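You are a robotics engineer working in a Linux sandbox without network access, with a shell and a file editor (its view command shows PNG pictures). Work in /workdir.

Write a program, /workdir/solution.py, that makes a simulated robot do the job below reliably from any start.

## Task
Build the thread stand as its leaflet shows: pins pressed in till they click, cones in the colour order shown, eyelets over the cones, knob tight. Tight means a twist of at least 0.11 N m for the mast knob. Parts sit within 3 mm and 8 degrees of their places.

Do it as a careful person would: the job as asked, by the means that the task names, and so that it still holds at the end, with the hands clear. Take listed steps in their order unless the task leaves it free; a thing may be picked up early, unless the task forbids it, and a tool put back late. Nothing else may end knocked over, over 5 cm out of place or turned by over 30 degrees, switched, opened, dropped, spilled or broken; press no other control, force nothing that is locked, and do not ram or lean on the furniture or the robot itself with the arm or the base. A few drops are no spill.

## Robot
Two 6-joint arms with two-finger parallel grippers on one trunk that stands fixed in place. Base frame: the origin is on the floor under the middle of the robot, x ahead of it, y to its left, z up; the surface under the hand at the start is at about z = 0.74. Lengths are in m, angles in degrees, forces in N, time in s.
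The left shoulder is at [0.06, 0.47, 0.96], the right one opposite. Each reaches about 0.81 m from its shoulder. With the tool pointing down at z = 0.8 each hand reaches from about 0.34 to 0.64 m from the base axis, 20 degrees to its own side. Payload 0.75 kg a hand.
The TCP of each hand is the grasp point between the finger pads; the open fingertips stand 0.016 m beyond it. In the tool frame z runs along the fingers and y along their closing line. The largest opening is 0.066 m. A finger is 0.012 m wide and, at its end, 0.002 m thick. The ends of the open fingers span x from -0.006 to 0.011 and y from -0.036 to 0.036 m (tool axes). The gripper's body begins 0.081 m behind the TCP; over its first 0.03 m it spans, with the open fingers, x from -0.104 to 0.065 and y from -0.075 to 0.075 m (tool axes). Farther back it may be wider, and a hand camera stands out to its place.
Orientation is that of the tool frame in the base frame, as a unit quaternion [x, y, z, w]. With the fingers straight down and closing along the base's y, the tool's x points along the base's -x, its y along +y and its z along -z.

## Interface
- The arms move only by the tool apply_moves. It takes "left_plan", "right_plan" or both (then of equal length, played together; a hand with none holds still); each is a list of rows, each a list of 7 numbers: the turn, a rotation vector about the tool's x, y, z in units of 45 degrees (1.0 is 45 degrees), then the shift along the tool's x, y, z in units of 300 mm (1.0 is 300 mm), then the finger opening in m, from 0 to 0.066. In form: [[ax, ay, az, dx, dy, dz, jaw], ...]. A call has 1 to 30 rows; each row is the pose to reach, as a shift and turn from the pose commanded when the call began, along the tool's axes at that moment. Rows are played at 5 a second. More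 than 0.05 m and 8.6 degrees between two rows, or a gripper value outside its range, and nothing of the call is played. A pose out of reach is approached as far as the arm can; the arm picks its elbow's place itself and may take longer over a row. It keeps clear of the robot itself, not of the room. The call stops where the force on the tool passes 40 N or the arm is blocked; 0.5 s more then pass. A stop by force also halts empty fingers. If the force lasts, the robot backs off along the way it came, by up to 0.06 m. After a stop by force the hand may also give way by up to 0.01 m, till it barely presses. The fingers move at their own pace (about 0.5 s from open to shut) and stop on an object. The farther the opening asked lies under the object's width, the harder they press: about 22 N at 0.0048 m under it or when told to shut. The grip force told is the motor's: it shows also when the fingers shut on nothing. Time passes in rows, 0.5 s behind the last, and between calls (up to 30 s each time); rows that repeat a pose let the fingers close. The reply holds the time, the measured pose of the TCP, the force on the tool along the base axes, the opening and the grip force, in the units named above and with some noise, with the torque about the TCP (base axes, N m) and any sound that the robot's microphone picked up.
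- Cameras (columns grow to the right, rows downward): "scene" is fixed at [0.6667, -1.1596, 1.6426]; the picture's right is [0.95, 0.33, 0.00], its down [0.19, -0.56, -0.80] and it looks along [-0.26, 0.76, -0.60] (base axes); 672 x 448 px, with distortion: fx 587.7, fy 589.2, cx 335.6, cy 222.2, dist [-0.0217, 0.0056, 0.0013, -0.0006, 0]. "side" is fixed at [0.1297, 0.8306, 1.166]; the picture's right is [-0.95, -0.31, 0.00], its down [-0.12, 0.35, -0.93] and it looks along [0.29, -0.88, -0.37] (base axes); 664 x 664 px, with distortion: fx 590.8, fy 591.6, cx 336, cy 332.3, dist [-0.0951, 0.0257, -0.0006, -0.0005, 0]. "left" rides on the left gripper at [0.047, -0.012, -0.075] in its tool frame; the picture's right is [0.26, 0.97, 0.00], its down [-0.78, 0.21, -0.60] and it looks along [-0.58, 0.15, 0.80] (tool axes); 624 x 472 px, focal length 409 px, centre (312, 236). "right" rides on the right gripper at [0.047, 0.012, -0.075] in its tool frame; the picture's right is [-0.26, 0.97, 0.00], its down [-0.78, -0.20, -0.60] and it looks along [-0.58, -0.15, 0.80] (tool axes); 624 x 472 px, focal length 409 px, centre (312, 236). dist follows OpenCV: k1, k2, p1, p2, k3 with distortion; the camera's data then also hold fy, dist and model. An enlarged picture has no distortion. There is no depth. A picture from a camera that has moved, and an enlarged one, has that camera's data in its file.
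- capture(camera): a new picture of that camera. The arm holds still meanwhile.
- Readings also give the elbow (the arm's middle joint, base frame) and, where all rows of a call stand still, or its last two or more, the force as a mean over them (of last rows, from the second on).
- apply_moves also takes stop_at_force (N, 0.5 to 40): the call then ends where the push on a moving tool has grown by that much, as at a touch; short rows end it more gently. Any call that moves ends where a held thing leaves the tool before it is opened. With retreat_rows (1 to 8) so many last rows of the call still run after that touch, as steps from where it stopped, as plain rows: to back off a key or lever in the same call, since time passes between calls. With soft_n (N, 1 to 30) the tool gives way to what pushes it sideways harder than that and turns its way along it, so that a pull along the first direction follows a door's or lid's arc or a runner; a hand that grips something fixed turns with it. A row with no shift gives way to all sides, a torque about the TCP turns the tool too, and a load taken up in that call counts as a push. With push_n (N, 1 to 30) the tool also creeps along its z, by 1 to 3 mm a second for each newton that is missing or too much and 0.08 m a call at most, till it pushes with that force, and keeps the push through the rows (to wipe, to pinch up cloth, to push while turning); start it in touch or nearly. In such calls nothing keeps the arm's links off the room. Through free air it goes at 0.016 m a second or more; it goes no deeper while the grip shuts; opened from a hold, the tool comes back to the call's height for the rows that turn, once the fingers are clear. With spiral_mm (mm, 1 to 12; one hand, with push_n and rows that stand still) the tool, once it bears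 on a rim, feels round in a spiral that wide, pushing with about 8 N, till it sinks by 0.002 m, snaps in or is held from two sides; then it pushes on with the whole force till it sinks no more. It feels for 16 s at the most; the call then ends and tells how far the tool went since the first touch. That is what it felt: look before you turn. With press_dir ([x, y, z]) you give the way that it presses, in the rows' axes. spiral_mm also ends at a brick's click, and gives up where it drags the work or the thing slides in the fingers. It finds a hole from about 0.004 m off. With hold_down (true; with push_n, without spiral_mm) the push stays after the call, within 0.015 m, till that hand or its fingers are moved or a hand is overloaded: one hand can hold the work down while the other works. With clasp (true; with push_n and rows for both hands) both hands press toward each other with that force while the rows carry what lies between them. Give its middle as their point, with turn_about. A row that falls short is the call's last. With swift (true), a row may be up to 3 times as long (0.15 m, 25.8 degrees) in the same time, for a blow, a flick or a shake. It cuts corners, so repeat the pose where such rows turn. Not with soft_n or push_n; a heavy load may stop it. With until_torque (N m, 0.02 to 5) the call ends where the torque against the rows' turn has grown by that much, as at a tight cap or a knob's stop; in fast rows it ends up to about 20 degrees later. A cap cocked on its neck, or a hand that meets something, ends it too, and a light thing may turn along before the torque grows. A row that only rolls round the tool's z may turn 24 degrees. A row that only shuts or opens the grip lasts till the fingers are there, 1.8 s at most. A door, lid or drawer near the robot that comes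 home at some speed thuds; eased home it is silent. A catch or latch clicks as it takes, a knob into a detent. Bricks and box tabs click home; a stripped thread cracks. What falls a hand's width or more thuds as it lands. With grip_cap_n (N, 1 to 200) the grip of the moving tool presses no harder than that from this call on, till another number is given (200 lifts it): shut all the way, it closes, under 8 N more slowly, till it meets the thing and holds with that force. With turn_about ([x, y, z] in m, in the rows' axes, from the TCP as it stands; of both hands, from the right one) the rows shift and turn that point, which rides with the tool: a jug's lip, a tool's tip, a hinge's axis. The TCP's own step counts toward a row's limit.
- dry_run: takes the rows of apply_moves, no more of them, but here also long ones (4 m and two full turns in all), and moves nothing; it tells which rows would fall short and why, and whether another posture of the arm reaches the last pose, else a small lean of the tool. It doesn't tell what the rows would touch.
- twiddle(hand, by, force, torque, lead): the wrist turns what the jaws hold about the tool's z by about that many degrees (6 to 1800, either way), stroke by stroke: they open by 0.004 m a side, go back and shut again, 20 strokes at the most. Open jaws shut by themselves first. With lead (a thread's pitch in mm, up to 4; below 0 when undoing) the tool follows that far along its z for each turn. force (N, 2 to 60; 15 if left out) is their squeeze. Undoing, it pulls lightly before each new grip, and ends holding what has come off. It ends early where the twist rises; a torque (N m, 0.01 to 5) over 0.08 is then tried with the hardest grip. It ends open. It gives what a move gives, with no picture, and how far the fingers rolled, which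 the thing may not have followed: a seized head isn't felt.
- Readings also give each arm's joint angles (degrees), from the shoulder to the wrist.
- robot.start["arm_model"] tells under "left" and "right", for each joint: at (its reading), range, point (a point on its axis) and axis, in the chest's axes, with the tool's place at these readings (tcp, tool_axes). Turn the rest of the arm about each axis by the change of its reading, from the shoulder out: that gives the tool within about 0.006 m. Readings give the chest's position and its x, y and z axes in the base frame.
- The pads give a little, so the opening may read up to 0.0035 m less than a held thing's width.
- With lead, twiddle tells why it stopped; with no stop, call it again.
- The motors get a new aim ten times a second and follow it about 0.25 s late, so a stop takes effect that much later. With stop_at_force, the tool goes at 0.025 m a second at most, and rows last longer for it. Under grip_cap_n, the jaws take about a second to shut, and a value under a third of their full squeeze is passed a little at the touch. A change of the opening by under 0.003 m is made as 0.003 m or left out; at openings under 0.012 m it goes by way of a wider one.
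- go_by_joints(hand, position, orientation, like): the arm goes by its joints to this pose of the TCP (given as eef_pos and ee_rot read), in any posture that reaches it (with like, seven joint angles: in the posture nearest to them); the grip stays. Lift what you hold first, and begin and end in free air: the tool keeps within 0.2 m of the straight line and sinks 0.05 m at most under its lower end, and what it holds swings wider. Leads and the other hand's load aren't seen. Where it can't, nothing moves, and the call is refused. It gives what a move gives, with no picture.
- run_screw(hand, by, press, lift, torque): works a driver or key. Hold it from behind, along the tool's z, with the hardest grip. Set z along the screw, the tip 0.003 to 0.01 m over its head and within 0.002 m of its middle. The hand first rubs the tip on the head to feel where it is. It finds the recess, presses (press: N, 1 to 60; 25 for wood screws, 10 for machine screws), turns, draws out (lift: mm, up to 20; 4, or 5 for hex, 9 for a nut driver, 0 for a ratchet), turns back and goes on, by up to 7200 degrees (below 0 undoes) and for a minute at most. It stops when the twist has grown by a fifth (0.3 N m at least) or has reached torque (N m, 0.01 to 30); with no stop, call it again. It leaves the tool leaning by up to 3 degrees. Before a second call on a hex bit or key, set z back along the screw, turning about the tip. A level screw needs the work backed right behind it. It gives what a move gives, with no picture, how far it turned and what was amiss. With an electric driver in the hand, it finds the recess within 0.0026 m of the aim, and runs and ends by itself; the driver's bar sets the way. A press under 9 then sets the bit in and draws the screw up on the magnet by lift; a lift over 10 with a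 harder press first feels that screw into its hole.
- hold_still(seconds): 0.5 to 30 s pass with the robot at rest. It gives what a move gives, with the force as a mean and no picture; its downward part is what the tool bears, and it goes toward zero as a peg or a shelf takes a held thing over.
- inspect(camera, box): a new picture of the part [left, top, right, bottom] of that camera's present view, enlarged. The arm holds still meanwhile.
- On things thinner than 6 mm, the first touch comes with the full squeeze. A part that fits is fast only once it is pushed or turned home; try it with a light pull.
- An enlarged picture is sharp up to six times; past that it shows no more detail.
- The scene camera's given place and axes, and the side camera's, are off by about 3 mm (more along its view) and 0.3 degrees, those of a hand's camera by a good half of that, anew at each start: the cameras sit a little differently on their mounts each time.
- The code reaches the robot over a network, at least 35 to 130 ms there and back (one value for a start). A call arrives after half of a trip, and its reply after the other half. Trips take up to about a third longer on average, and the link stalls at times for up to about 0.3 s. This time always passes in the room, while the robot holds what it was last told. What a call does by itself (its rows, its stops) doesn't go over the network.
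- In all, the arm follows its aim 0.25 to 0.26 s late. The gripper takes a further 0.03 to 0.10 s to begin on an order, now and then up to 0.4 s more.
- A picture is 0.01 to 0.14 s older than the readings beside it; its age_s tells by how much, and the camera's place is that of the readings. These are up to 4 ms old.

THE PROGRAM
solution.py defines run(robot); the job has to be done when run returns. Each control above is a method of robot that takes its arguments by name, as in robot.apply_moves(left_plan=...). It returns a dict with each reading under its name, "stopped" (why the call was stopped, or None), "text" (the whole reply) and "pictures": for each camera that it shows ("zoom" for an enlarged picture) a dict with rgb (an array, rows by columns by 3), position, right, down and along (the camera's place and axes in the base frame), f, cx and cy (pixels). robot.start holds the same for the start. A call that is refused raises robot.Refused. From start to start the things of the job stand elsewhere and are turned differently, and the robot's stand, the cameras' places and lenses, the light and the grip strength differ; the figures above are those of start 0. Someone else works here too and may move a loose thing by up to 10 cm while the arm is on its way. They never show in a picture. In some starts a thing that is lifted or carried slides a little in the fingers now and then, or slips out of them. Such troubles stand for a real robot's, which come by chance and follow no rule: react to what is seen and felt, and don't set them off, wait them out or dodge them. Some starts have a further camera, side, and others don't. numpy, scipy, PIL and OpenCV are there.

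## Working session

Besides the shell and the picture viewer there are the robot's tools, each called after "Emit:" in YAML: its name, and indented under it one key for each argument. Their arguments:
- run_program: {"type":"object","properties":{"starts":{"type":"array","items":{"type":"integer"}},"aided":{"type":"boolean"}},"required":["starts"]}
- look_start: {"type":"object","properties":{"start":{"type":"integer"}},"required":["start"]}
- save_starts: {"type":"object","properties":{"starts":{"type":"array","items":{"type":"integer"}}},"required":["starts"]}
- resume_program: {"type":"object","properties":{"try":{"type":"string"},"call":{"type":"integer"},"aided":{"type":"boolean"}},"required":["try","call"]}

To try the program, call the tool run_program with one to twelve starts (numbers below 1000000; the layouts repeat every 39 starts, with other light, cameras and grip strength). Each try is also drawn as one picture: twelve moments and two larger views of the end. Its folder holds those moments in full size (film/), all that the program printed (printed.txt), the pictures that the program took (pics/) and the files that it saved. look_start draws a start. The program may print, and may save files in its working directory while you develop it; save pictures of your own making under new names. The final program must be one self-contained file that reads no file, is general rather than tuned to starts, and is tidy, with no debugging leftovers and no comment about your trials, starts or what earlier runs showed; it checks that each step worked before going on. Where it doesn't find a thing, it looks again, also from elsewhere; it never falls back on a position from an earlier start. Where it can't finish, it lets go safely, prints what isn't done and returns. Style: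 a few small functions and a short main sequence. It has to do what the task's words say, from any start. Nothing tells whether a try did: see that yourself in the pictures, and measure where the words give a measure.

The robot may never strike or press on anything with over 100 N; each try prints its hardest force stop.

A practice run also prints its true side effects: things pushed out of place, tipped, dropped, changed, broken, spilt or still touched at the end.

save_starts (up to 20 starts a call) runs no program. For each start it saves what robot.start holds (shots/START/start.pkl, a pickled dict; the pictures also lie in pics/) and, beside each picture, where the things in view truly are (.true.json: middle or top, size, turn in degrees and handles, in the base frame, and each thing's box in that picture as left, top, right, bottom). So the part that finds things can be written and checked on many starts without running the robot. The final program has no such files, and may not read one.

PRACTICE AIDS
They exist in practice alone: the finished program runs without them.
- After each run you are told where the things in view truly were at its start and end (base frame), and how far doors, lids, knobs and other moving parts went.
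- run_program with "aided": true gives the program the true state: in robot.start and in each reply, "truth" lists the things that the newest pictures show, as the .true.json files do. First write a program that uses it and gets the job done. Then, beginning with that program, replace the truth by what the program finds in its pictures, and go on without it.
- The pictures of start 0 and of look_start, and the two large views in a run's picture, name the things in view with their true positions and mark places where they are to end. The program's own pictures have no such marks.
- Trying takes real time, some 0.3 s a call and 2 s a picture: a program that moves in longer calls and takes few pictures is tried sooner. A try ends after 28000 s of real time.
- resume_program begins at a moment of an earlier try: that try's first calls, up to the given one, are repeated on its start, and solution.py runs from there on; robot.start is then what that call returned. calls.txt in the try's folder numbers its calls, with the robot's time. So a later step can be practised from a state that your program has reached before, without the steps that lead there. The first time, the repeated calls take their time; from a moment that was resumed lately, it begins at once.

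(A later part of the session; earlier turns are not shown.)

```bash
cd /workdir; ls runs | tail -15; grep RESULT runs/045_start*/log.txt | cut -c1-220
```

```text
043_start8
043_start9
044_start20
045_start0
045_start11
045_start12
045_start2
045_start20
045_start27
045_start34
045_start36
045_start38
045_start5
045_start6
045_start9
runs/045_start0/log.txt:RESULT lift call 46 pace 0.35 side 0 flat 0.89 [-1.2 -0.1 -0.1] free 0.92 [-1.6 -0.  -0.3] [([0.485, -0.49, 0.856], 0)]
runs/045_start0/log.txt:RESULT lift call 58 pace 0.1 side 0 flat 1.00 [-0.1 -0.5 -0.1] free 1.00 [-0.4 -0.7 -0.3] [([0.485, -0.49, 0.856], 0)]
runs/045_start0/log.txt:RESULT lift call 70 pace 0.2 side 3 flat 0.94 [ 0.6  0.6 -0.1] free 0.90 [ 0.6 -0.  -0.3] [([0.485, -0.49, 0.856], 0)]
runs/045_start0/log.txt:RESULT lift call 82 pace 0.35 side 0 flat 0.98 [-0.8 -0.   0. ] free 0.98 [-1.  -0.4  0.1] [([0.485, -0.49, 0.856], 0)]
runs/045_start0/log.txt:RESULT lift call 94 pace 0.1 side 0 flat 0.90 [-0.  -0.2 -0.1] free 0.91 [-0.3 -0.6 -0.2] [([0.485, -0.49, 0.856], 0)]
runs/045_start0/log.txt:RESULT lift call 106 pace 0.2 side 3 flat 0.97 [-1.4 -0.5 -0. ] free 0.97 [-2.1 -0.7 -0.1] [([0.484, -0.49, 0.856], 0)]
runs/045_start0/log.txt:RESULT lift call 118 pace 0.35 side 0 flat 1.00 [ 1.4  0.  -0. ] free 1.00 [ 1.8  0.  -0. ] [([0.485, -0.49, 0.856], 0)]
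runs/045_start0/log.txt:RESULT lift call 130 pace 0.1 side 0 flat 0.97 [ 0.2  0.  -0. ] free 0.97 [ 0.1 -0.1 -0.1] [([0.485, -0.49, 0.856], 0)]
runs/045_start0/log.txt:RESULT lift call 142 pace 0.2 side 3 flat 0.94 [ 0.3 -0.4  0. ] free 0.89 [ 0.4 -0.5  0.1] [([0.485, -0.49, 0.856], 0)]
runs/045_start0/log.txt:RESULT pin P depth 6.8 off [ 0.1 -0.1] plate 0.3 pivot [ 0.7 -0.3  0.3] t 17 
runs/045_start0/log.txt:RESULT pin S6 depth 16.0 off [-0.1  0.1] plate 0.4 pivot [ 0.1 -0.7 -0.4] t 21 
runs/045_start0/log.txt:RESULT pin D depth 0.2 off [2.9 3.4] plate 1.9 pivot [2.4 1.  2.8] t 11 
runs/045_start0/log.txt:RESULT pin P depth 0.3 off [5.9 3. ] plate 5.2 pivot [0.3 0.  1.9] t 8 
runs/045_start0/log.txt:RESULT pin S6 depth 0.3 off [4.6 4.3] plate 4.1 pivot [-1.6 -2.  -0.3] t 21 
runs/045_start0/log.txt:RESULT pin D depth 6.4 off [-0.  0.] plate 0.1 pivot [-0.3 -0.1  1.9] t 9 
runs/045_start0/log.txt:RESULT pin P depth 4.4 off [-0.1  0.1] plate 0.3 pivot [-1.4 -2.6  0.4] t 9 
runs/045_start0/log.txt:RESULT pin S6 depth 13.5 off [-0.   0.3] plate 0.2 pivot [ 0.2 -0.7  1.2] t 9 
runs/045_start0/log.txt:RESULT pin D depth 5.7 off [0. 0.] plate 0.0 pivot [-0.1 -0.6 -0.4] t 8 
runs/045_start0/log.txt:RESULT pin P depth 5.3 off [-0.1  0.2] plate 0.0 pivot [-0.4 -0.8  0. ] t 4 
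runs/045_start0/log.txt:RESULT pin S6 depth 16.6 off [-0.1 -0.1] plate 0.0 pivot [-0.3 -0.8  1.2] t 20 snap
runs/045_start0/log.txt:RESULT pin D depth 7.6 off [-0.5  1.6] plate 0.2 pivot [ 1.   0.4 -2.6] t 12 
runs/045_start0/log.txt:RESULT pin P depth 1.5 off [-1.3 -1.3] plate 0.2 pivot [0.9 0.8 1.2] t 10 
runs/045_start0/log.txt:RESULT pin S6 depth 12.7 off [ 0.6 -0.8] plate 0.2 pivot [-0.5 -0.4  3.3] t 7 
runs/045_start0/log.txt:RESULT pin D depth 5.9 off [ 0.6 -0.6] plate 0.2 pivot [-0.3 -0.5  1.3] t 8 
runs/045_start0/log.txt:RESULT pin P depth 5.8 off [ 0.5 -0.6] plate 0.1 pivot [ 0.3 -0.7  0.6] t 6 
runs/045_start0/log.txt:RESULT pin S6 depth 14.8 off [-0.7  0.8] plate 0.4 pivot [ 3.3 -3.6 -2.1] t 29 
runs/045_start0/log.txt:RESULT pin D depth 7.2 off [-0.1  0.2] plate 0.7 pivot [ 0.   0.1 -0.3] t 8 
runs/045_start0/log.txt:RESULT pin P depth 6.4 off [ 0.1 -0.2] plate 0.1 pivot [0.  0.5 0.6] t 6 
runs/045_start0/log.txt:RESULT pin S6 depth 18.2 off [-0.6  0.9] plate 0.0 pivot [ 1.5 -0.8 -0.8] t 17 snap
runs/045_start11/log.txt:RESULT lift call 47 pace 0.35 side 0 flat 0.98 [-0.8  0.4 -0. ] free 0.98 [-0.1 -0.1 -0.5] [([0.577, -0.373, 0.856], 0)]
runs/045_start11/log.txt:RESULT lift call 59 pace 0.1 side 0 flat 0.99 [-0.5  0.4 -0. ] free 1.00 [ 0.   0.1 -0.3] [([0.578, -0.373, 0.856], 0)]
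runs/045_start11/log.txt:RESULT lift call 72 pace 0.2 side 3 flat 0.98 [0.2 0.3 0. ] free 0.98 [ 0.4  0.3 -0. ] [([0.579, -0.373, 0.856], 0)]
runs/045_start11/log.txt:RESULT lift call 84 pace 0.35 side 0 flat 0.99 [-0.4  0.2 -0. ] free 0.99 [-0.2 -0.1 -0.3] [([0.579, -0.373, 0.856], 0)]
runs/045_start11/log.txt:RESULT lift call 97 pace 0.1 side 0 flat 0.97 [-0.8  0.  -0. ] free 0.97 [-0.4 -0.3 -0.4] [([0.579, -0.373, 0.856], 0)]
runs/045_start11/log.txt:RESULT lift call 110 pace 0.2 side 3 flat 1.00 [-2.1 -1.3 -0. ] free 0.98 [-2.1 -1.6 -0.5] [([0.575, -0.374, 0.856], 0)]
runs/045_start11/log.txt:RESULT lift call 122 pace 0.35 side 0 flat 0.99 [-0.1 -0.1 -0. ] free 0.99 [-0. -0. -0.] [([0.577, -0.374, 0.856], 0)]
runs/045_start11/log.txt:RESULT lift call 135 pace 0.1 side 0 flat 0.98 [0.4 0.4 0. ] free 0.98 [0.6 0.5 0.1] [([0.578, -0.374, 0.856], 0)]
runs/045_start11/log.txt:RESULT lift call 147 pace 0.2 side 3 flat 0.98 [ 0.4 -0.2  0. ] free 0.98 [0.1 0.1 0.3] [([0.579, -0.374, 0.856], 0)]
runs/045_start11/log.txt:RESULT mast S10 depth 3.0 off [0.7 3. ] plate 0.1 pivot [ 0.4 -0.4  2. ] t 22 
runs/045_start11/log.txt:RESULT mast L depth 6.4 off [ 2.  -2.1] plate 0.4 pivot [0.  0.  1.1] t 9 
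runs/045_start11/log.txt:RESULT mast S6 depth 1.3 off [-1.9  2.6] plate 0.4 pivot [ 0.5 -0.1  1.7] t 26 
runs/045_start11/log.txt:RESULT mast S10 depth 3.7 off [2.6 4.6] plate 0.1 pivot [ 0.3 -0.4  1.7] t 24 
runs/045_start11/log.txt:RESULT mast L depth 1.1 off [0.2 4.2] plate 0.1 pivot [0.6 0.4 0.4] t 13 
runs/045_start11/log.txt:RESULT mast S6 depth 3.2 off [-1.2  0.3] plate 0.2 pivot [ 0.4 -0.2  2.4] t 22 
runs/045_start11/log.txt:RESULT mast S10 depth 3.6 off [1.8 4.9] plate 0.1 pivot [-0.1  0.1  2.3] t 22 
runs/045_start11/log.txt:RESULT mast L depth 0.9 off [-1.7  5. ] plate 0.1 pivot [-0.3  0.   0.2] t 12 
runs/045_start11/log.txt:RESULT mast S6 depth 2.6 off [1.8 4.2] plate 0.0 pivot [0.  0.  1.2] t 22 
runs/045_start11/log.txt:RESULT mast S10 depth 2.8 off [4.1 4.8] plate 0.1 pivot [0.4 0.  1.6] t 24 
runs/045_start11/log.txt:RESULT mast L depth 6.4 off [0.5 0.4] plate 0.1 pivot [ 0.2 -0.3  0.3] t 14 
runs/045_start11/log.txt:RESULT mast S6 depth 3.0 off [2.8 3.6] plate 0.0 pivot [ 0.1 -0.1  1.7] t 21 
runs/045_start11/log.txt:RESULT mast S10 depth 6.1 off [3.3 5.3] plate 0.0 pivot [0.  0.4 1.5] t 22 
runs/045_start11/log.txt:RESULT mast L depth 7.2 off [-1.4  1.4] plate 0.1 pivot [ 0.1  0.1 -0.1] t 10 
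runs/045_start12/log.txt:RESULT drop 0 cone holder row 15/28 from [470. -41. 820.] call 85 [([0.704, -0.332, 0.759], 0), ([0.431, -0.206, 0.759], 98), ([0.317, -0.042, 0.759], 0), ([0.386, -0.206, 0.759], 0)]
runs/045_start12/log.txt:RESULT drop 1 felt pad row 12/23 from [ 496. -108.  829.] call 132 [([0.477, -0.243, 0.744], 0), ([0.484, -0.348, 0.744], 0), ([0.398, 0.128, 0.744], 0), ([0.474, -0.178, 0.744], 0)]
runs/045_start12/log.txt:RESULT drop 2 pink cone row 2/19 from [517. 439. 863.] call 179 [([0.704, -0.332, 0.759], 0), ([0.476, 0.465, 0.795], 0), ([0.431, -0.206, 0.759], 98), ([0.465, 0.361, 0.795], 0), ([0.317, -0.042
runs/045_start12/log.txt:RESULT drop 3 cone holder row 16/17 from [486. -93. 883.] call 227 [([0.704, -0.332, 0.759], 0), ([0.44, -0.209, 0.759], 98), ([0.317, -0.042, 0.759], 0), ([0.466, -0.106, 0.781], 0)]
runs/045_start12/log.txt:RESULT drop 4 felt pad row 19/20 from [315.  39. 764.] call 275 [([0.324, 0.025, 0.744], 0), ([0.484, -0.348, 0.744], 0), ([0.398, 0.128, 0.744], 0), ([0.474, -0.178, 0.744], 0)]
runs/045_start12/log.txt:RESULT drop 5 cone holder row 3/6 from [489.  79. 869.] call 322 [([0.704, -0.332, 0.759], 0), ([0.44, -0.209, 0.759], 98), ([0.37, -0.021, 0.759], 0), ([0.466, -0.106, 0.781], 0)]
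runs/045_start12/log.txt:RESULT drop 6 red cone row 19/21 from [489.  -8. 887.] call 369 [([0.704, -0.332, 0.759], 0), ([0.476, 0.465, 0.795], 0), ([0.44, -0.209, 0.759], 98), ([0.488, 0.042, 0.817], 0), ([0.37, -0.021, 
runs/045_start12/log.txt:RESULT drop 7 bobbin row 3/10 from [533. -64. 826.] call 417 []
runs/045_start12/log.txt:RESULT drop 8 cone holder row 5/17 from [578. -82. 854.] call 471 []
runs/045_start12/log.txt:RESULT drop 9 knob row 3/4 from [490.  74. 880.] call 522 []
runs/045_start2/log.txt:RESULT drop 0 cone holder row 17/21 from [454.  30. 881.] call 84 [([0.684, -0.506, 0.759], 0), ([0.293, -0.432, 0.759], 0), ([0.497, -0.117, 0.781], 0), ([0.294, -0.13, 0.759], 0)]
runs/045_start2/log.txt:RESULT drop 1 felt pad row 9/20 from [ 472. -169.  877.] call 133 [([0.433, -0.297, 0.744], 0), ([0.455, -0.288, 0.752], 180), ([0.269, -0.255, 0.744], 0), ([0.411, -0.548, 0.744], 0)]
runs/045_start2/log.txt:RESULT drop 2 pink cone row 5/14 from [476.  42. 815.] call 181 [([0.684, -0.506, 0.759], 0), ([0.501, 0.145, 0.795], 0), ([0.293, -0.432, 0.759], 0), ([0.695, 0.261, 0.795], 0), ([0.497, -0.117, 
runs/045_start2/log.txt:RESULT drop 3 cone holder row 4/18 from [ 348. -149.  810.] call 229 [([0.684, -0.506, 0.759], 0), ([0.293, -0.432, 0.759], 0), ([0.497, -0.117, 0.781], 0), ([0.312, -0.153, 0.759], 0)]
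runs/045_start2/log.txt:RESULT drop 4 felt pad row 2/21 from [ 339. -222.  811.] call 276 [([0.433, -0.297, 0.744], 0), ([0.455, -0.288, 0.752], 180), ([0.275, -0.248, 0.744], 0), ([0.411, -0.548, 0.744], 0)]
runs/045_start2/log.txt:RESULT drop 5 cone holder row 13/15 from [438. -22. 872.] call 326 [([0.558, 0.038, 0.759], 98), ([0.293, -0.432, 0.759], 0), ([0.494, -0.118, 0.781], 0), ([0.312, -0.153, 0.759], 0)]
runs/045_start2/log.txt:RESULT drop 6 red cone row 1/15 from [638. 190. 896.] call 374 [([0.558, 0.038, 0.759], 98), ([0.501, 0.145, 0.795], 0), ([0.293, -0.432, 0.759], 0), ([0.697, 0.26, 0.795], 0), ([0.494, -0.118, 0.
runs/045_start2/log.txt:RESULT drop 7 bobbin row 6/17 from [ 503. -131.  824.] call 422 [([0.549, -0.08, 0.745], 0)]
runs/045_start2/log.txt:RESULT drop 8 cone holder row 17/22 from [461.  -2. 875.] call 470 [([0.558, 0.038, 0.759], 98), ([0.48, -0.192, 0.78], 180), ([0.495, -0.117, 0.781], 0), ([0.312, -0.153, 0.759], 0)]
runs/045_start2/log.txt:RESULT drop 9 knob row 15/19 from [439. -34. 875.] call 518 []
runs/045_start20/log.txt:RESULT lift call 47 pace 0.35 side 0 flat 0.98 [-0.3 -1.3  0.1] free 0.96 [-1.2 -0.1  1.3] [([0.586, -0.467, 0.856], 0)]
runs/045_start20/log.txt:RESULT lift call 61 pace 0.1 side 0 flat 0.98 [ 0.9 -1.3  0. ] free 0.99 [-0.1 -0.2  0.7] [([0.587, -0.467, 0.856], 0)]
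runs/045_start20/log.txt:RESULT lift call 75 pace 0.2 side 3 flat 1.00 [ 1.8 -0.4  0. ] free 0.98 [1.  0.6 0.8] [([0.589, -0.467, 0.856], 0)]
runs/045_start20/log.txt:RESULT lift call 89 pace 0.35 side 0 flat 0.97 [ 0.4 -1.   0. ] free 0.98 [-0.3 -0.4  0.4] [([0.589, -0.467, 0.856], 0)]
runs/045_start20/log.txt:RESULT lift call 102 pace 0.1 side 0 flat 0.98 [-0.4 -0.8  0.1] free 0.96 [-1.7  0.1  1. ] [([0.589, -0.468, 0.856], 0)]
runs/045_start20/log.txt:RESULT lift call 115 pace 0.2 side 3 flat 0.97 [-0.7 -0.3  0.1] free 0.98 [-1.6  0.3  0.8] [([0.589, -0.468, 0.856], 0)]
runs/045_start20/log.txt:RESULT lift call 130 pace 0.35 side 0 flat 0.97 [ 0.5 -0.4  0. ] free 0.96 [0.1 0.  0.3] [([0.596, -0.468, 0.856], 0)]
runs/045_start20/log.txt:RESULT lift call 144 pace 0.1 side 0 flat 0.97 [ 0.5 -0.6  0. ] free 0.97 [-0.  -0.1  0.3] [([0.599, -0.467, 0.856], 0)]
runs/045_start20/log.txt:RESULT lift call 156 pace 0.2 side 3 flat 1.00 [ 1.6 -0.3  0. ] free 0.98 [0.7 0.5 0.7] [([0.601, -0.467, 0.856], 0)]
runs/045_start20/log.txt:RESULT mast S10 depth 18.3 off [-0.3  0.4] plate 0.8 pivot [-1.3 -2.3  2.7] t 23 
runs/045_start20/log.txt:RESULT mast L depth 8.1 off [0.2 0.1] plate 0.3 pivot [ 0.3  0.2 -0.5] t 9 
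runs/045_start20/log.txt:RESULT mast S6 depth 0.3 off [0.2 2.6] plate 0.2 pivot [-0.8 -1.1  2.2] t 24 
runs/045_start20/log.txt:RESULT mast S10 depth 18.6 off [-0.1 -0.1] plate 0.1 pivot [-0.8 -1.3  3.2] t 23 
runs/045_start20/log.txt:RESULT mast L depth 6.2 off [-0.3  0.5] plate 0.4 pivot [-0.4  0.3  0. ] t 9 
runs/045_start20/log.txt:RESULT mast S6 depth 18.8 off [-0.1 -0.2] plate 0.3 pivot [ 0.  -0.6  1.6] t 22 
runs/045_start20/log.txt:RESULT mast S10 depth 18.7 off [-0.1  0.4] plate 0.2 pivot [-0.5 -0.3  2.2] t 23 
runs/045_start20/log.txt:RESULT mast L depth 0.3 off [-0.6  5.7] plate 0.0 pivot [0.3 1.4 1. ] t 12 
runs/045_start20/log.txt:RESULT mast S6 depth 18.7 off [0.1 0.2] plate 0.3 pivot [0.3 0.5 1.5] t 7 
runs/045_start20/log.txt:RESULT mast S10 depth 0.2 off [2.3 4.3] plate 0.1 pivot [-1.6 -1.3  1.4] t 23 
runs/045_start20/log.txt:RESULT mast L depth 0.3 off [-0.3  4.8] plate 0.1 pivot [0.1 0.4 1.6] t 16 
runs/045_start20/log.txt:RESULT mast S6 depth 0.2 off [3.4 3.6] plate 0.1 pivot [-2.  -0.5  1.3] t 26 
runs/045_start20/log.txt:RESULT mast S10 depth 0.2 off [0.6 4.4] plate 0.1 pivot [-2.4 -0.9  2.1] t 23 
runs/045_start20/log.txt:RESULT mast L depth 6.5 off [0.3 0.2] plate 0.5 pivot [0.1 0.4 0.7] t 15 
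runs/045_start27/log.txt:RESULT drop 0 cone holder row 6/26 from [ 457. -277.  843.] call 85 []
runs/045_start27/log.txt:RESULT drop 1 felt pad row 11/22 from [ 514. -143.  867.] call 134 []
runs/045_start27/log.txt:RESULT drop 2 pink cone row 7/14 from [573.  71. 887.] call 182 []
runs/045_start27/log.txt:RESULT drop 3 cone holder row 3/13 from [ 424. -112.  820.] call 230 []
runs/045_start27/log.txt:RESULT drop 4 felt pad row 6/16 from [517. -51. 831.] call 278 [([0.362, -0.001, 0.744], 0), ([0.491, -0.335, 0.744], 0), ([0.51, -0.146, 0.766], 0), ([0.519, -0.131, 0.774], 0)]
runs/045_start27/log.txt:RESULT drop failed Trouble('the cone holder is not where it was')
runs/045_start27/log.txt:RESULT drop 6 red cone row 11/20 from [523. 141. 893.] call 332 [([0.381, -0.321, 0.758], 180), ([0.59, 0.174, 0.795], 0), ([0.409, -0.294, 0.759], 0), ([0.553, 0.217, 0.764], 94), ([0.368, -0.44
runs/045_start27/log.txt:RESULT drop 7 bobbin row 3/8 from [475. -74. 855.] call 382 [([0.411, 0.036, 0.745], 0)]
runs/045_start27/log.txt:RESULT drop 8 cone holder row 13/22 from [468.  -1. 851.] call 430 [([0.382, -0.336, 0.758], 180), ([0.403, -0.084, 0.759], 98), ([0.368, -0.44, 0.759], 0), ([0.373, -0.109, 0.759], 0)]
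runs/045_start27/log.txt:RESULT drop 9 knob row 18/20 from [491.  30. 887.] call 478 []
runs/045_start34/log.txt:RESULT lift call 48 pace 0.35 side 0 flat 0.98 [-0.7  0.2 -0. ] free 1.00 [-0.1 -0.1 -0.5] [([0.54, -0.316, 0.856], 0)]
runs/045_start34/log.txt:RESULT lift call 60 pace 0.1 side 0 flat 0.99 [-0.6 -0.5 -0. ] free 0.98 [-0.2 -0.2 -0.3] [([0.54, -0.317, 0.856], 0)]
runs/045_start34/log.txt:RESULT lift call 72 pace 0.2 side 3 flat 1.00 [0.8 0.  0. ] free 1.00 [ 0.  -0.   0.5] [([0.541, -0.317, 0.856], 0)]
runs/045_start34/log.txt:RESULT lift call 84 pace 0.35 side 0 flat 0.99 [-0.9 -0.  -0. ] free 0.99 [-0.2 -0.1 -0.5] [([0.541, -0.317, 0.856], 0)]
runs/045_start34/log.txt:RESULT lift call 96 pace 0.1 side 0 flat 1.00 [-0.6 -0.  -0. ] free 0.99 [-0.   0.  -0.4] [([0.54, -0.317, 0.856], 0)]
runs/045_start34/log.txt:RESULT lift call 108 pace 0.2 side 3 flat 0.99 [-2.  -0.4 -0. ] free 0.98 [-0.5 -0.3 -1.2] [([0.538, -0.318, 0.856], 0)]
runs/045_start34/log.txt:RESULT lift call 120 pace 0.35 side 0 flat 0.98 [0.3 0.  0. ] free 0.97 [0.  0.  0.2] [([0.539, -0.317, 0.856], 0)]
runs/045_start34/log.txt:RESULT lift call 133 pace 0.1 side 0 flat 0.98 [-0.3 -0.  -0. ] free 0.97 [-0.  -0.  -0.2] [([0.539, -0.316, 0.856], 0)]
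< truncated lines 130-161 >
... 0.6 off [-2.9  0.3] plate 0.1 pivot [-1.8 -1.   2.9] t 26 
runs/045_start36/log.txt:RESULT mast S10 depth 19.5 off [ 1.1 -0.8] plate 0.1 pivot [ 0.4 -0.6  3. ] t 22 
runs/045_start36/log.txt:RESULT mast L depth 4.0 off [-2.7  2.8] plate 0.3 pivot [ 0.4 -0.5  0.8] t 14 
runs/045_start36/log.txt:RESULT mast S6 depth 1.7 off [0.9 2.6] plate 0.0 pivot [-0.7  0.1  1.4] t 24 
runs/045_start36/log.txt:RESULT mast S10 depth 19.7 off [ 1.5 -1.2] plate 0.2 pivot [ 0.3 -0.4  2.3] t 26 
runs/045_start36/log.txt:RESULT mast L depth 6.1 off [ 1.2 -1.7] plate 0.1 pivot [ 0.  -0.3  1.5] t 13 
runs/045_start36/log.txt:RESULT mast S6 depth 0.5 off [-1.8  0.1] plate 0.1 pivot [-0.7 -0.4  2.5] t 26 
runs/045_start36/log.txt:RESULT mast S10 depth 2.2 off [4.  3.1] plate 0.0 pivot [-0.3  0.2  1.8] t 25 
runs/045_start36/log.txt:RESULT mast L depth 7.9 off [ 1.5 -1.9] plate 0.1 pivot [ 0.3 -0.5  0.8] t 12 
runs/045_start36/log.txt:RESULT mast S6 depth 1.9 off [-3.5 -2.1] plate 0.1 pivot [-0.3  0.5  3.4] t 26 
runs/045_start36/log.txt:RESULT mast S10 depth 4.2 off [1.5 2.3] plate 0.0 pivot [0.  0.2 2. ] t 22 
runs/045_start36/log.txt:RESULT mast L depth 8.2 off [ 1.7 -1.9] plate 0.1 pivot [-0.2  0.3  0.9] t 11 
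runs/045_start36/log.txt:RESULT mast S6 depth 0.9 off [-3.5 -2.4] plate 0.1 pivot [-1.1 -0.2  2.8] t 23 
runs/045_start36/log.txt:RESULT mast S10 depth 3.2 off [1.6 1.4] plate 0.1 pivot [0.3 0.2 1.6] t 23 
runs/045_start38/log.txt:RESULT lift call 49 pace 0.35 side 0 flat 0.99 [-1.6  0.2 -0. ] free 0.99 [-1.6  0.3 -0. ] [([0.579, -0.324, 0.856], 0)]
runs/045_start38/log.txt:RESULT lift call 62 pace 0.1 side 0 flat 0.98 [-3.1 -1.6 -0. ] free 0.98 [-4.2 -1.3  0.1] [([0.579, -0.324, 0.856], 0)]
runs/045_start38/log.txt:RESULT lift call 76 pace 0.2 side 3 flat 0.97 [ 0.2 -0.4 -0. ] free 0.97 [-0.2  0.2  0.1] [([0.583, -0.324, 0.856], 0)]
runs/045_start38/log.txt:RESULT lift call 88 pace 0.35 side 0 flat 0.98 [-1.3 -0.6 -0. ] free 0.98 [-2.1 -0.1  0.1] [([0.582, -0.324, 0.856], 0)]
runs/045_start38/log.txt:RESULT lift call 101 pace 0.1 side 0 flat 0.98 [-0.8 -0.5 -0. ] free 0.97 [-1.4 -0.1  0.1] [([0.581, -0.324, 0.856], 0)]
runs/045_start38/log.txt:RESULT lift call 113 pace 0.2 side 3 flat 0.97 [-1.9 -0.6  0. ] free 0.98 [-2.7 -0.4  0.1] [([0.579, -0.325, 0.856], 0)]
runs/045_start38/log.txt:RESULT lift call 126 pace 0.35 side 0 flat 1.00 [-0.5 -0.4 -0. ] free 0.99 [-0.9  0.2  0.2] [([0.581, -0.325, 0.856], 0)]
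runs/045_start38/log.txt:RESULT lift call 138 pace 0.1 side 0 flat 0.98 [-2.7 -1.   0. ] free 0.98 [-3.6 -0.6  0.3] [([0.579, -0.325, 0.856], 0)]
runs/045_start38/log.txt:RESULT lift call 150 pace 0.2 side 3 flat 0.98 [ 1.   0.5 -0.1] free 0.98 [ 1.   0.8 -0.1] [([0.583, -0.324, 0.856], 0)]
runs/045_start38/log.txt:RESULT pin D depth 0.6 off [2.4 2.9] plate 0.7 pivot [0.  0.1 0.7] t 14 
runs/045_start38/log.txt:RESULT pin P depth 6.3 off [0.7 0.5] plate 0.2 pivot [ 0.1 -0.1 -0.4] t 11 
runs/045_start38/log.txt:RESULT pin S6 depth 17.6 off [0.8 0.4] plate 0.3 pivot [-0.3 -0.2 -0.3] t 21 snap
runs/045_start38/log.txt:RESULT pin D depth 2.9 off [ 1.3 -1.6] plate 1.7 pivot [-0.7  0.6  0.8] t 10 
runs/045_start38/log.txt:RESULT pin P depth 1.9 off [3.8 0.8] plate 2.8 pivot [0.  0.1 2.9] t 7 
runs/045_start38/log.txt:RESULT pin S6 depth 1.8 off [3.6 0.9] plate 3.9 pivot [ 0.2 -1.2  6.9] t 24 
runs/045_start38/log.txt:RESULT pin D depth 2.2 off [ 3.5 -1.7] plate 0.9 pivot [-0.4  0.5  0.2] t 12 
runs/045_start38/log.txt:RESULT pin P depth 2.1 off [ 1.8 -0.6] plate 0.1 pivot [0.2 0.6 1.4] t 7 
runs/045_start38/log.txt:RESULT pin S6 depth 2.0 off [-0.2  1. ] plate 0.9 pivot [ 0.2 -0.3  4.8] t 21 
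runs/045_start38/log.txt:RESULT pin D depth 1.6 off [ 2.8 -2.4] plate 2.2 pivot [-0.2  1.3  0.2] t 13 
runs/045_start38/log.txt:RESULT pin P depth 9.7 off [0.3 0.1] plate 1.0 pivot [ 0.5  0.8 -0.3] t 9 
runs/045_start38/log.txt:RESULT pin S6 depth 18.4 off [0.5 0.1] plate 0.2 pivot [-0.1  0.5  0.6] t 14 snap
runs/045_start38/log.txt:RESULT pin D depth 6.2 off [0.5 0.4] plate 0.5 pivot [ 1.3 -0.3 -0.8] t 15 
runs/045_start38/log.txt:RESULT pin P depth 8.0 off [0.  0.1] plate 0.6 pivot [0.3 0.3 0.5] t 12 
runs/045_start38/log.txt:RESULT pin S6 depth 18.5 off [0.8 0.4] plate 0.4 pivot [ 0.6  0.2 -0.8] t 22 snap
runs/045_start38/log.txt:RESULT pin D depth 1.1 off [ 3.6 -0.6] plate 0.0 pivot [ 0.1 -0.1  2.4] t 8 
runs/045_start38/log.txt:RESULT pin P depth 0.9 off [ 1.4 -1.5] plate 0.0 pivot [0.1 0.3 1.9] t 10 
runs/045_start38/log.txt:RESULT pin S6 depth 0.9 off [-1.3 -4.1] plate 0.0 pivot [-0.4 -1.2  1.1] t 21 
runs/045_start38/log.txt:RESULT pin D depth 1.0 off [ 3.5 -2.6] plate 0.0 pivot [0.6 0.3 1.4] t 9 
runs/045_start38/log.txt:RESULT pin P depth 0.9 off [ 1.7 -1.1] plate 0.0 pivot [-0.3  0.6  2. ] t 8 
runs/045_start38/log.txt:RESULT pin S6 depth 0.9 off [ 0.1 -2.8] plate 0.0 pivot [-0.1 -0.2  2.1] t 21 
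runs/045_start38/log.txt:RESULT pin D depth 1.2 off [ 2.6 -2. ] plate 0.0 pivot [1.5 0.7 0.5] t 11 
runs/045_start38/log.txt:RESULT pin P depth 1.8 off [ 2.8 -0.2] plate 0.2 pivot [ 1.4  0.  -1.3] t 14 
runs/045_start38/log.txt:RESULT pin S6 depth 0.2 off [-1.8 -3.9] plate 0.8 pivot [-0.3 -0.2  3.2] t 21 
runs/045_start38/log.txt:RESULT pin D depth 0.4 off [ 3.9 -1.8] plate 0.0 pivot [0.5 0.6 0.7] t 10 
runs/045_start38/log.txt:RESULT pin P depth 0.7 off [ 3.1 -2.3] plate 0.0 pivot [0.9 1.  0.7] t 9 
runs/045_start38/log.txt:RESULT pin S6 depth 0.1 off [-1.9 -4.8] plate 0.0 pivot [-0.1 -0.3  4.7] t 20 
runs/045_start38/log.txt:RESULT pin D depth 0.6 off [ 2.8 -0.2] plate 0.0 pivot [ 0.8 -0.9 -2.2] t 11 
runs/045_start38/log.txt:RESULT pin P depth 2.0 off [ 3.4 -0.3] plate 0.0 pivot [ 1.9 -0.4 -2.5] t 9 
runs/045_start38/log.txt:RESULT pin S6 depth 2.3 off [-0.1 -4.9] plate 0.0 pivot [ 1.3 -0.6  2.2] t 20 
runs/045_start38/log.txt:RESULT pin D depth 2.9 off [ 3.4 -0.6] plate 0.0 pivot [ 1.5  0.2 -2.3] t 10 
runs/045_start38/log.txt:RESULT pin P depth 2.9 off [ 2.3 -0.2] plate 0.0 pivot [ 2.2 -0.3 -1.7] t 9 
runs/045_start38/log.txt:RESULT pin S6 depth 2.7 off [-5.5 -6.9] plate 0.0 pivot [ 0.2 -5.5  4.6] t 24 
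runs/045_start38/log.txt:RESULT stopped no way to bring the pin to its place
runs/045_start5/log.txt:RESULT lift call 49 pace 0.35 side 0 flat 0.98 [-1.6 -0.   0.1] free 0.90 [-1.1  0.1  0.5] [([0.585, -0.44, 0.856], 0)]
runs/045_start5/log.txt:RESULT lift call 61 pace 0.1 side 0 flat 0.98 [0.1 0.1 0. ] free 0.98 [0.  0.6 0.4] [([0.586, -0.439, 0.856], 0)]
runs/045_start5/log.txt:RESULT lift call 74 pace 0.2 side 3 flat 0.99 [0.9 0.9 0. ] free 1.00 [1.4 0.5 0.2] [([0.589, -0.439, 0.856], 0)]
runs/045_start5/log.txt:RESULT lift call 86 pace 0.35 side 0 flat 0.97 [-1.8 -0.1  0.1] free 0.99 [-2.1 -0.2  0.3] [([0.588, -0.439, 0.856], 0)]
runs/045_start5/log.txt:RESULT lift call 98 pace 0.1 side 0 flat 0.98 [-0.4  0.4 -0. ] free 0.98 [-0.5  0.6  0.1] [([0.589, -0.439, 0.856], 0)]
runs/045_start5/log.txt:RESULT lift call 111 pace 0.2 side 3 flat 0.99 [-0.7  0.4  0.1] free 0.99 [-0.5  0.1  0.2] [([0.589, -0.438, 0.856], 0)]
runs/045_start5/log.txt:RESULT lift call 123 pace 0.35 side 0 flat 0.99 [-0.6  0.4  0. ] free 0.99 [-0.6  0.6  0.2] [([0.59, -0.438, 0.856], 0)]
runs/045_start5/log.txt:RESULT lift call 135 pace 0.1 side 0 flat 0.99 [0.1 0.3 0.1] free 0.99 [0.2 0.4 0.4] [([0.591, -0.438, 0.856], 0)]
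runs/045_start5/log.txt:RESULT lift call 147 pace 0.2 side 3 flat 0.97 [ 0.2 -0.3  0. ] free 0.98 [0.  0.  0.2] [([0.592, -0.438, 0.856], 0)]
runs/045_start5/log.txt:RESULT pin D depth 8.4 off [0.1 0. ] plate 0.3 pivot [1.4 0.2 0. ] t 15 
runs/045_start5/log.txt:RESULT pin P depth 12.0 off [ 0.3 -0. ] plate 0.3 pivot [ 0.   0.3 -1.1] t 13 
runs/045_start5/log.txt:RESULT pin D depth 6.4 off [ 0.1 -0.2] plate 0.6 pivot [ 0.4 -0.6 -0.9] t 13 
runs/045_start5/log.txt:RESULT pin P depth 0.8 off [-0.6  1.3] plate 0.2 pivot [-0.1 -0.9  2.2] t 9 
runs/045_start5/log.txt:RESULT pin S6 depth 17.4 off [-0.1 -0.3] plate 0.3 pivot [-0.6 -0.7  1.7] t 22 
runs/045_start5/log.txt:RESULT pin D depth 7.1 off [ 0.2 -0.1] plate 0.2 pivot [ 1.  -0.4 -0.9] t 8 
runs/045_start5/log.txt:RESULT pin P depth 6.9 off [ 0.1 -0.1] plate 0.2 pivot [0.1 0.4 0.5] t 7 
runs/045_start5/log.txt:RESULT pin S6 depth 14.9 off [0.3 0. ] plate 0.4 pivot [-1.  -1.6  0.4] t 27 
runs/045_start5/log.txt:RESULT pin D depth 0.1 off [4.7 5.1] plate 4.0 pivot [-0.2  0.1  1.7] t 11 
runs/045_start5/log.txt:RESULT pin P depth 0.2 off [3.1 4.5] plate 2.0 pivot [-0.1  0.4  0.6] t 8 
runs/045_start5/log.txt:RESULT pin S6 depth 0.4 off [4.4 6.5] plate 2.4 pivot [-3.2 -1.1  4.5] t 22 
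runs/045_start5/log.txt:RESULT pin D depth 0.5 off [8.3 3.8] plate 6.8 pivot [1.3 0.1 0.3] t 20 
runs/045_start5/log.txt:RESULT pin P depth 1.6 off [ 0.2 -0.1] plate 0.3 pivot [-3.6 -2.7 -0.5] t 14 
runs/045_start5/log.txt:RESULT pin S6 depth 16.5 off [ 0.  -0.3] plate 0.0 pivot [1.4 0.2 3.1] t 30 
runs/045_start5/log.txt:RESULT pin D depth 0.5 off [4.5 4.7] plate 3.8 pivot [0.6 0.5 3. ] t 9 
runs/045_start5/log.txt:RESULT pin P depth 0.7 off [2.9 3.5] plate 2.3 pivot [-0.2  0.   1.2] t 6 
runs/045_start5/log.txt:RESULT pin S6 depth 13.6 off [ 0.3 -0. ] plate 1.3 pivot [ 0.6 -0.2  2.1] t 8 
runs/045_start5/log.txt:RESULT pin D depth 6.5 off [0.2 0. ] plate 0.1 pivot [-0.5  0.   1.4] t 10 
runs/045_start5/log.txt:RESULT pin P depth 6.7 off [ 0.1 -0.2] plate 0.0 pivot [ 1.   0.  -0.8] t 19 
runs/045_start5/log.txt:RESULT pin S6 depth 12.2 off [ 0.1 -0.1] plate 0.2 pivot [ 0.1 -0.5  1.1] t 10 
runs/045_start5/log.txt:RESULT pin D depth 6.3 off [-0.  -0.2] plate 0.4 pivot [ 0.2 -0.6  1.8] t 9 
runs/045_start5/log.txt:RESULT pin P depth 6.2 off [ 0.1 -0.1] plate 0.1 pivot [-0.4  0.2  0. ] t 10 
runs/045_start5/log.txt:RESULT pin S6 depth 12.7 off [-0.1 -0.1] plate 0.2 pivot [0.3 0.2 3. ] t 9 
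runs/045_start5/log.txt:RESULT pin D depth 9.2 off [ 0.2 -0.2] plate 0.1 pivot [ 1.1  1.3 -0.6] t 15 
runs/045_start5/log.txt:RESULT pin P depth 0.4 off [-0.2 -1.5] plate 0.1 pivot [ 0.8 -1.3  3. ] t 11 
runs/045_start5/log.txt:RESULT pin S6 depth 13.6 off [-0.2  0.2] plate 0.4 pivot [-0.4 -0.5  2.6] t 11 
runs/045_start5/log.txt:RESULT pin D depth 6.6 off [0.1 0.1] plate 0.1 pivot [ 0.7  0.1 -0.8] t 8 
runs/045_start5/log.txt:RESULT pin P depth 6.8 off [-0.3  0.3] plate 0.1 pivot [0.  1.1 1.6] t 5 
runs/045_start6/log.txt:RESULT drop 0 cone holder row 8/22 from [ 433. -115.  812.] call 85 [([0.687, -0.345, 0.759], 0), ([0.364, -0.2, 0.759], 98), ([0.279, -0.365, 0.759], 0), ([0.342, -0.1, 0.759], 0)]
runs/045_start6/log.txt:RESULT drop 1 felt pad row 9/19 from [444. -37. 840.] call 132 [([0.445, -0.111, 0.766], 0), ([0.416, -0.334, 0.744], 0), ([0.295, -0.171, 0.744], 0), ([0.272, -0.286, 0.744], 0)]
runs/045_start6/log.txt:RESULT drop 2 pink cone row 7/13 from [522.  72. 905.] call 180 [([0.687, -0.345, 0.759], 0), ([0.57, 0.196, 0.795], 0), ([0.364, -0.2, 0.759], 98), ([0.531, 0.279, 0.795], 0), ([0.279, -0.365, 0.
runs/045_start6/log.txt:RESULT drop 3 cone holder row 11/15 from [432. -97. 862.] call 228 [([0.687, -0.345, 0.759], 0), ([0.364, -0.2, 0.759], 98), ([0.279, -0.365, 0.759], 0), ([0.349, -0.073, 0.759], 98)]
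runs/045_start6/log.txt:RESULT drop 4 felt pad row 1/21 from [ 434. -231.  791.] call 276 [([0.448, -0.111, 0.766], 0), ([0.417, -0.342, 0.744], 0), ([0.295, -0.171, 0.744], 0), ([0.272, -0.286, 0.744], 0)]
runs/045_start6/log.txt:RESULT drop 5 cone holder row 4/14 from [ 599. -145.  884.] call 323 [([0.649, -0.285, 0.759], 0), ([0.364, -0.2, 0.759], 98), ([0.279, -0.365, 0.759], 0), ([0.349, -0.073, 0.759], 98)]
runs/045_start6/log.txt:RESULT drop 6 red cone row 6/12 from [479.  83. 875.] call 371 [([0.649, -0.285, 0.759], 0), ([0.57, 0.196, 0.795], 0), ([0.364, -0.2, 0.759], 98), ([0.488, 0.294, 0.765], 94), ([0.279, -0.365, 0.
runs/045_start6/log.txt:RESULT drop 7 bobbin row 7/19 from [429.  39. 832.] call 420 [([0.296, 0.08, 0.75], 90)]
runs/045_start6/log.txt:RESULT drop 8 cone holder row 21/22 from [446. 160. 889.] call 467 [([0.649, -0.285, 0.759], 0), ([0.364, -0.2, 0.759], 98), ([0.426, 0.122, 0.781], 0), ([0.349, -0.073, 0.759], 98)]
runs/045_start6/log.txt:RESULT drop 9 knob row 4/15 from [399.  20. 818.] call 516 []
runs/045_start9/log.txt:RESULT lift call 47 pace 0.35 side 0 flat 1.00 [-0.9 -0.3 -0. ] free 0.99 [-0.8 -0.2 -0.3] [([0.574, -0.437, 0.856], 0)]
runs/045_start9/log.txt:RESULT lift call 59 pace 0.1 side 0 flat 1.00 [0.2 0.2 0. ] free 1.00 [-0.1  0.1  0.3] [([0.574, -0.437, 0.856], 0)]
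runs/045_start9/log.txt:RESULT lift call 71 pace 0.2 side 3 flat 1.00 [ 0.1 -0.3  0. ] free 1.00 [ 0.1 -0.4  0.2] [([0.574, -0.437, 0.856], 0)]
runs/045_start9/log.txt:RESULT lift call 86 pace 0.35 side 0 flat 1.00 [-0.3  0.3  0. ] free 1.00 [-0.3  0.3  0. ] [([0.574, -0.437, 0.856], 0)]
runs/045_start9/log.txt:RESULT lift call 99 pace 0.1 side 0 flat 1.00 [-0.2 -0.1  0. ] free 1.00 [-0.1  0.   0.1] [([0.574, -0.437, 0.856], 0)]
runs/045_start9/log.txt:RESULT lift call 113 pace 0.2 side 3 flat 1.00 [-2.3 -0.5  0. ] free 0.99 [-2.2 -0.1 -0.6] [([0.573, -0.438, 0.856], 0)]
runs/045_start9/log.txt:RESULT lift call 125 pace 0.35 side 0 flat 0.99 [-0.1 -0.1  0. ] free 1.00 [ 0.  -0.1  0.3] [([0.573, -0.438, 0.856], 0)]
runs/045_start9/log.txt:RESULT lift call 139 pace 0.1 side 0 flat 1.00 [-0.1  0.  -0. ] free 0.99 [-0.5 -0.2  0.3] [([0.573, -0.438, 0.856], 0)]
runs/045_start9/log.txt:RESULT lift call 151 pace 0.2 side 3 flat 1.00 [-0.2 -0.  -0. ] free 1.00 [-0.1  0.  -0.1] [([0.573, -0.437, 0.856], 0)]
runs/045_start9/log.txt:RESULT mast L depth 9.3 off [-0.1  0.3] plate 0.4 pivot [ 0.4  0.2 -1.2] t 18 
runs/045_start9/log.txt:RESULT mast S6 depth 19.4 off [0.1 1.6] plate 0.2 pivot [ 0.8 -0.2  1.9] t 28 
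runs/045_start9/log.txt:RESULT mast S10 depth 20.4 off [0.1 2. ] plate 0.3 pivot [-0.8 -1.   2.3] t 24 
runs/045_start9/log.txt:RESULT mast L depth 6.1 off [0.5 2.2] plate 0.5 pivot [-0.4  0.  -0.4] t 9 
runs/045_start9/log.txt:RESULT mast S6 depth 18.7 off [0.3 2.8] plate 0.5 pivot [0.9 0.  2.1] t 22 
runs/045_start9/log.txt:RESULT mast S10 depth 4.8 off [4.  3.9] plate 0.1 pivot [ 0.4 -0.1  0.9] t 23 
runs/045_start9/log.txt:RESULT mast L depth 6.6 off [0.3 2.8] plate 0.3 pivot [ 0.   0.1 -1.3] t 14 
runs/045_start9/log.txt:RESULT mast S6 depth 16.3 off [0.3 3.6] plate 0.3 pivot [ 0.3 -0.5  2.9] t 18 
runs/045_start9/log.txt:RESULT mast S10 depth 20.3 off [0.6 4.3] plate 0.1 pivot [ 0.3 -0.2  2.1] t 22 
runs/045_start9/log.txt:RESULT mast L depth 7.3 off [0.4 3.5] plate 0.4 pivot [ 0.1  0.4 -0.6] t 12 
runs/045_start9/log.txt:RESULT mast S6 depth 16.6 off [0.7 3.8] plate 0.2 pivot [ 0.3 -0.1  1.2] t 18 
runs/045_start9/log.txt:RESULT mast S10 depth -2.3 off [3.5 4.2] plate 0.3 pivot [-2.  -1.7  0.9] t 21 
runs/045_start9/log.txt:RESULT mast L depth 7.1 off [0.5 4.3] plate 0.3 pivot [ 0.3 -0.1 -0.8] t 11 
runs/045_start9/log.txt:RESULT mast S6 depth 16.5 off [0.8 4. ] plate 0.2 pivot [ 0.2 -0.1  1.2] t 18 
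```

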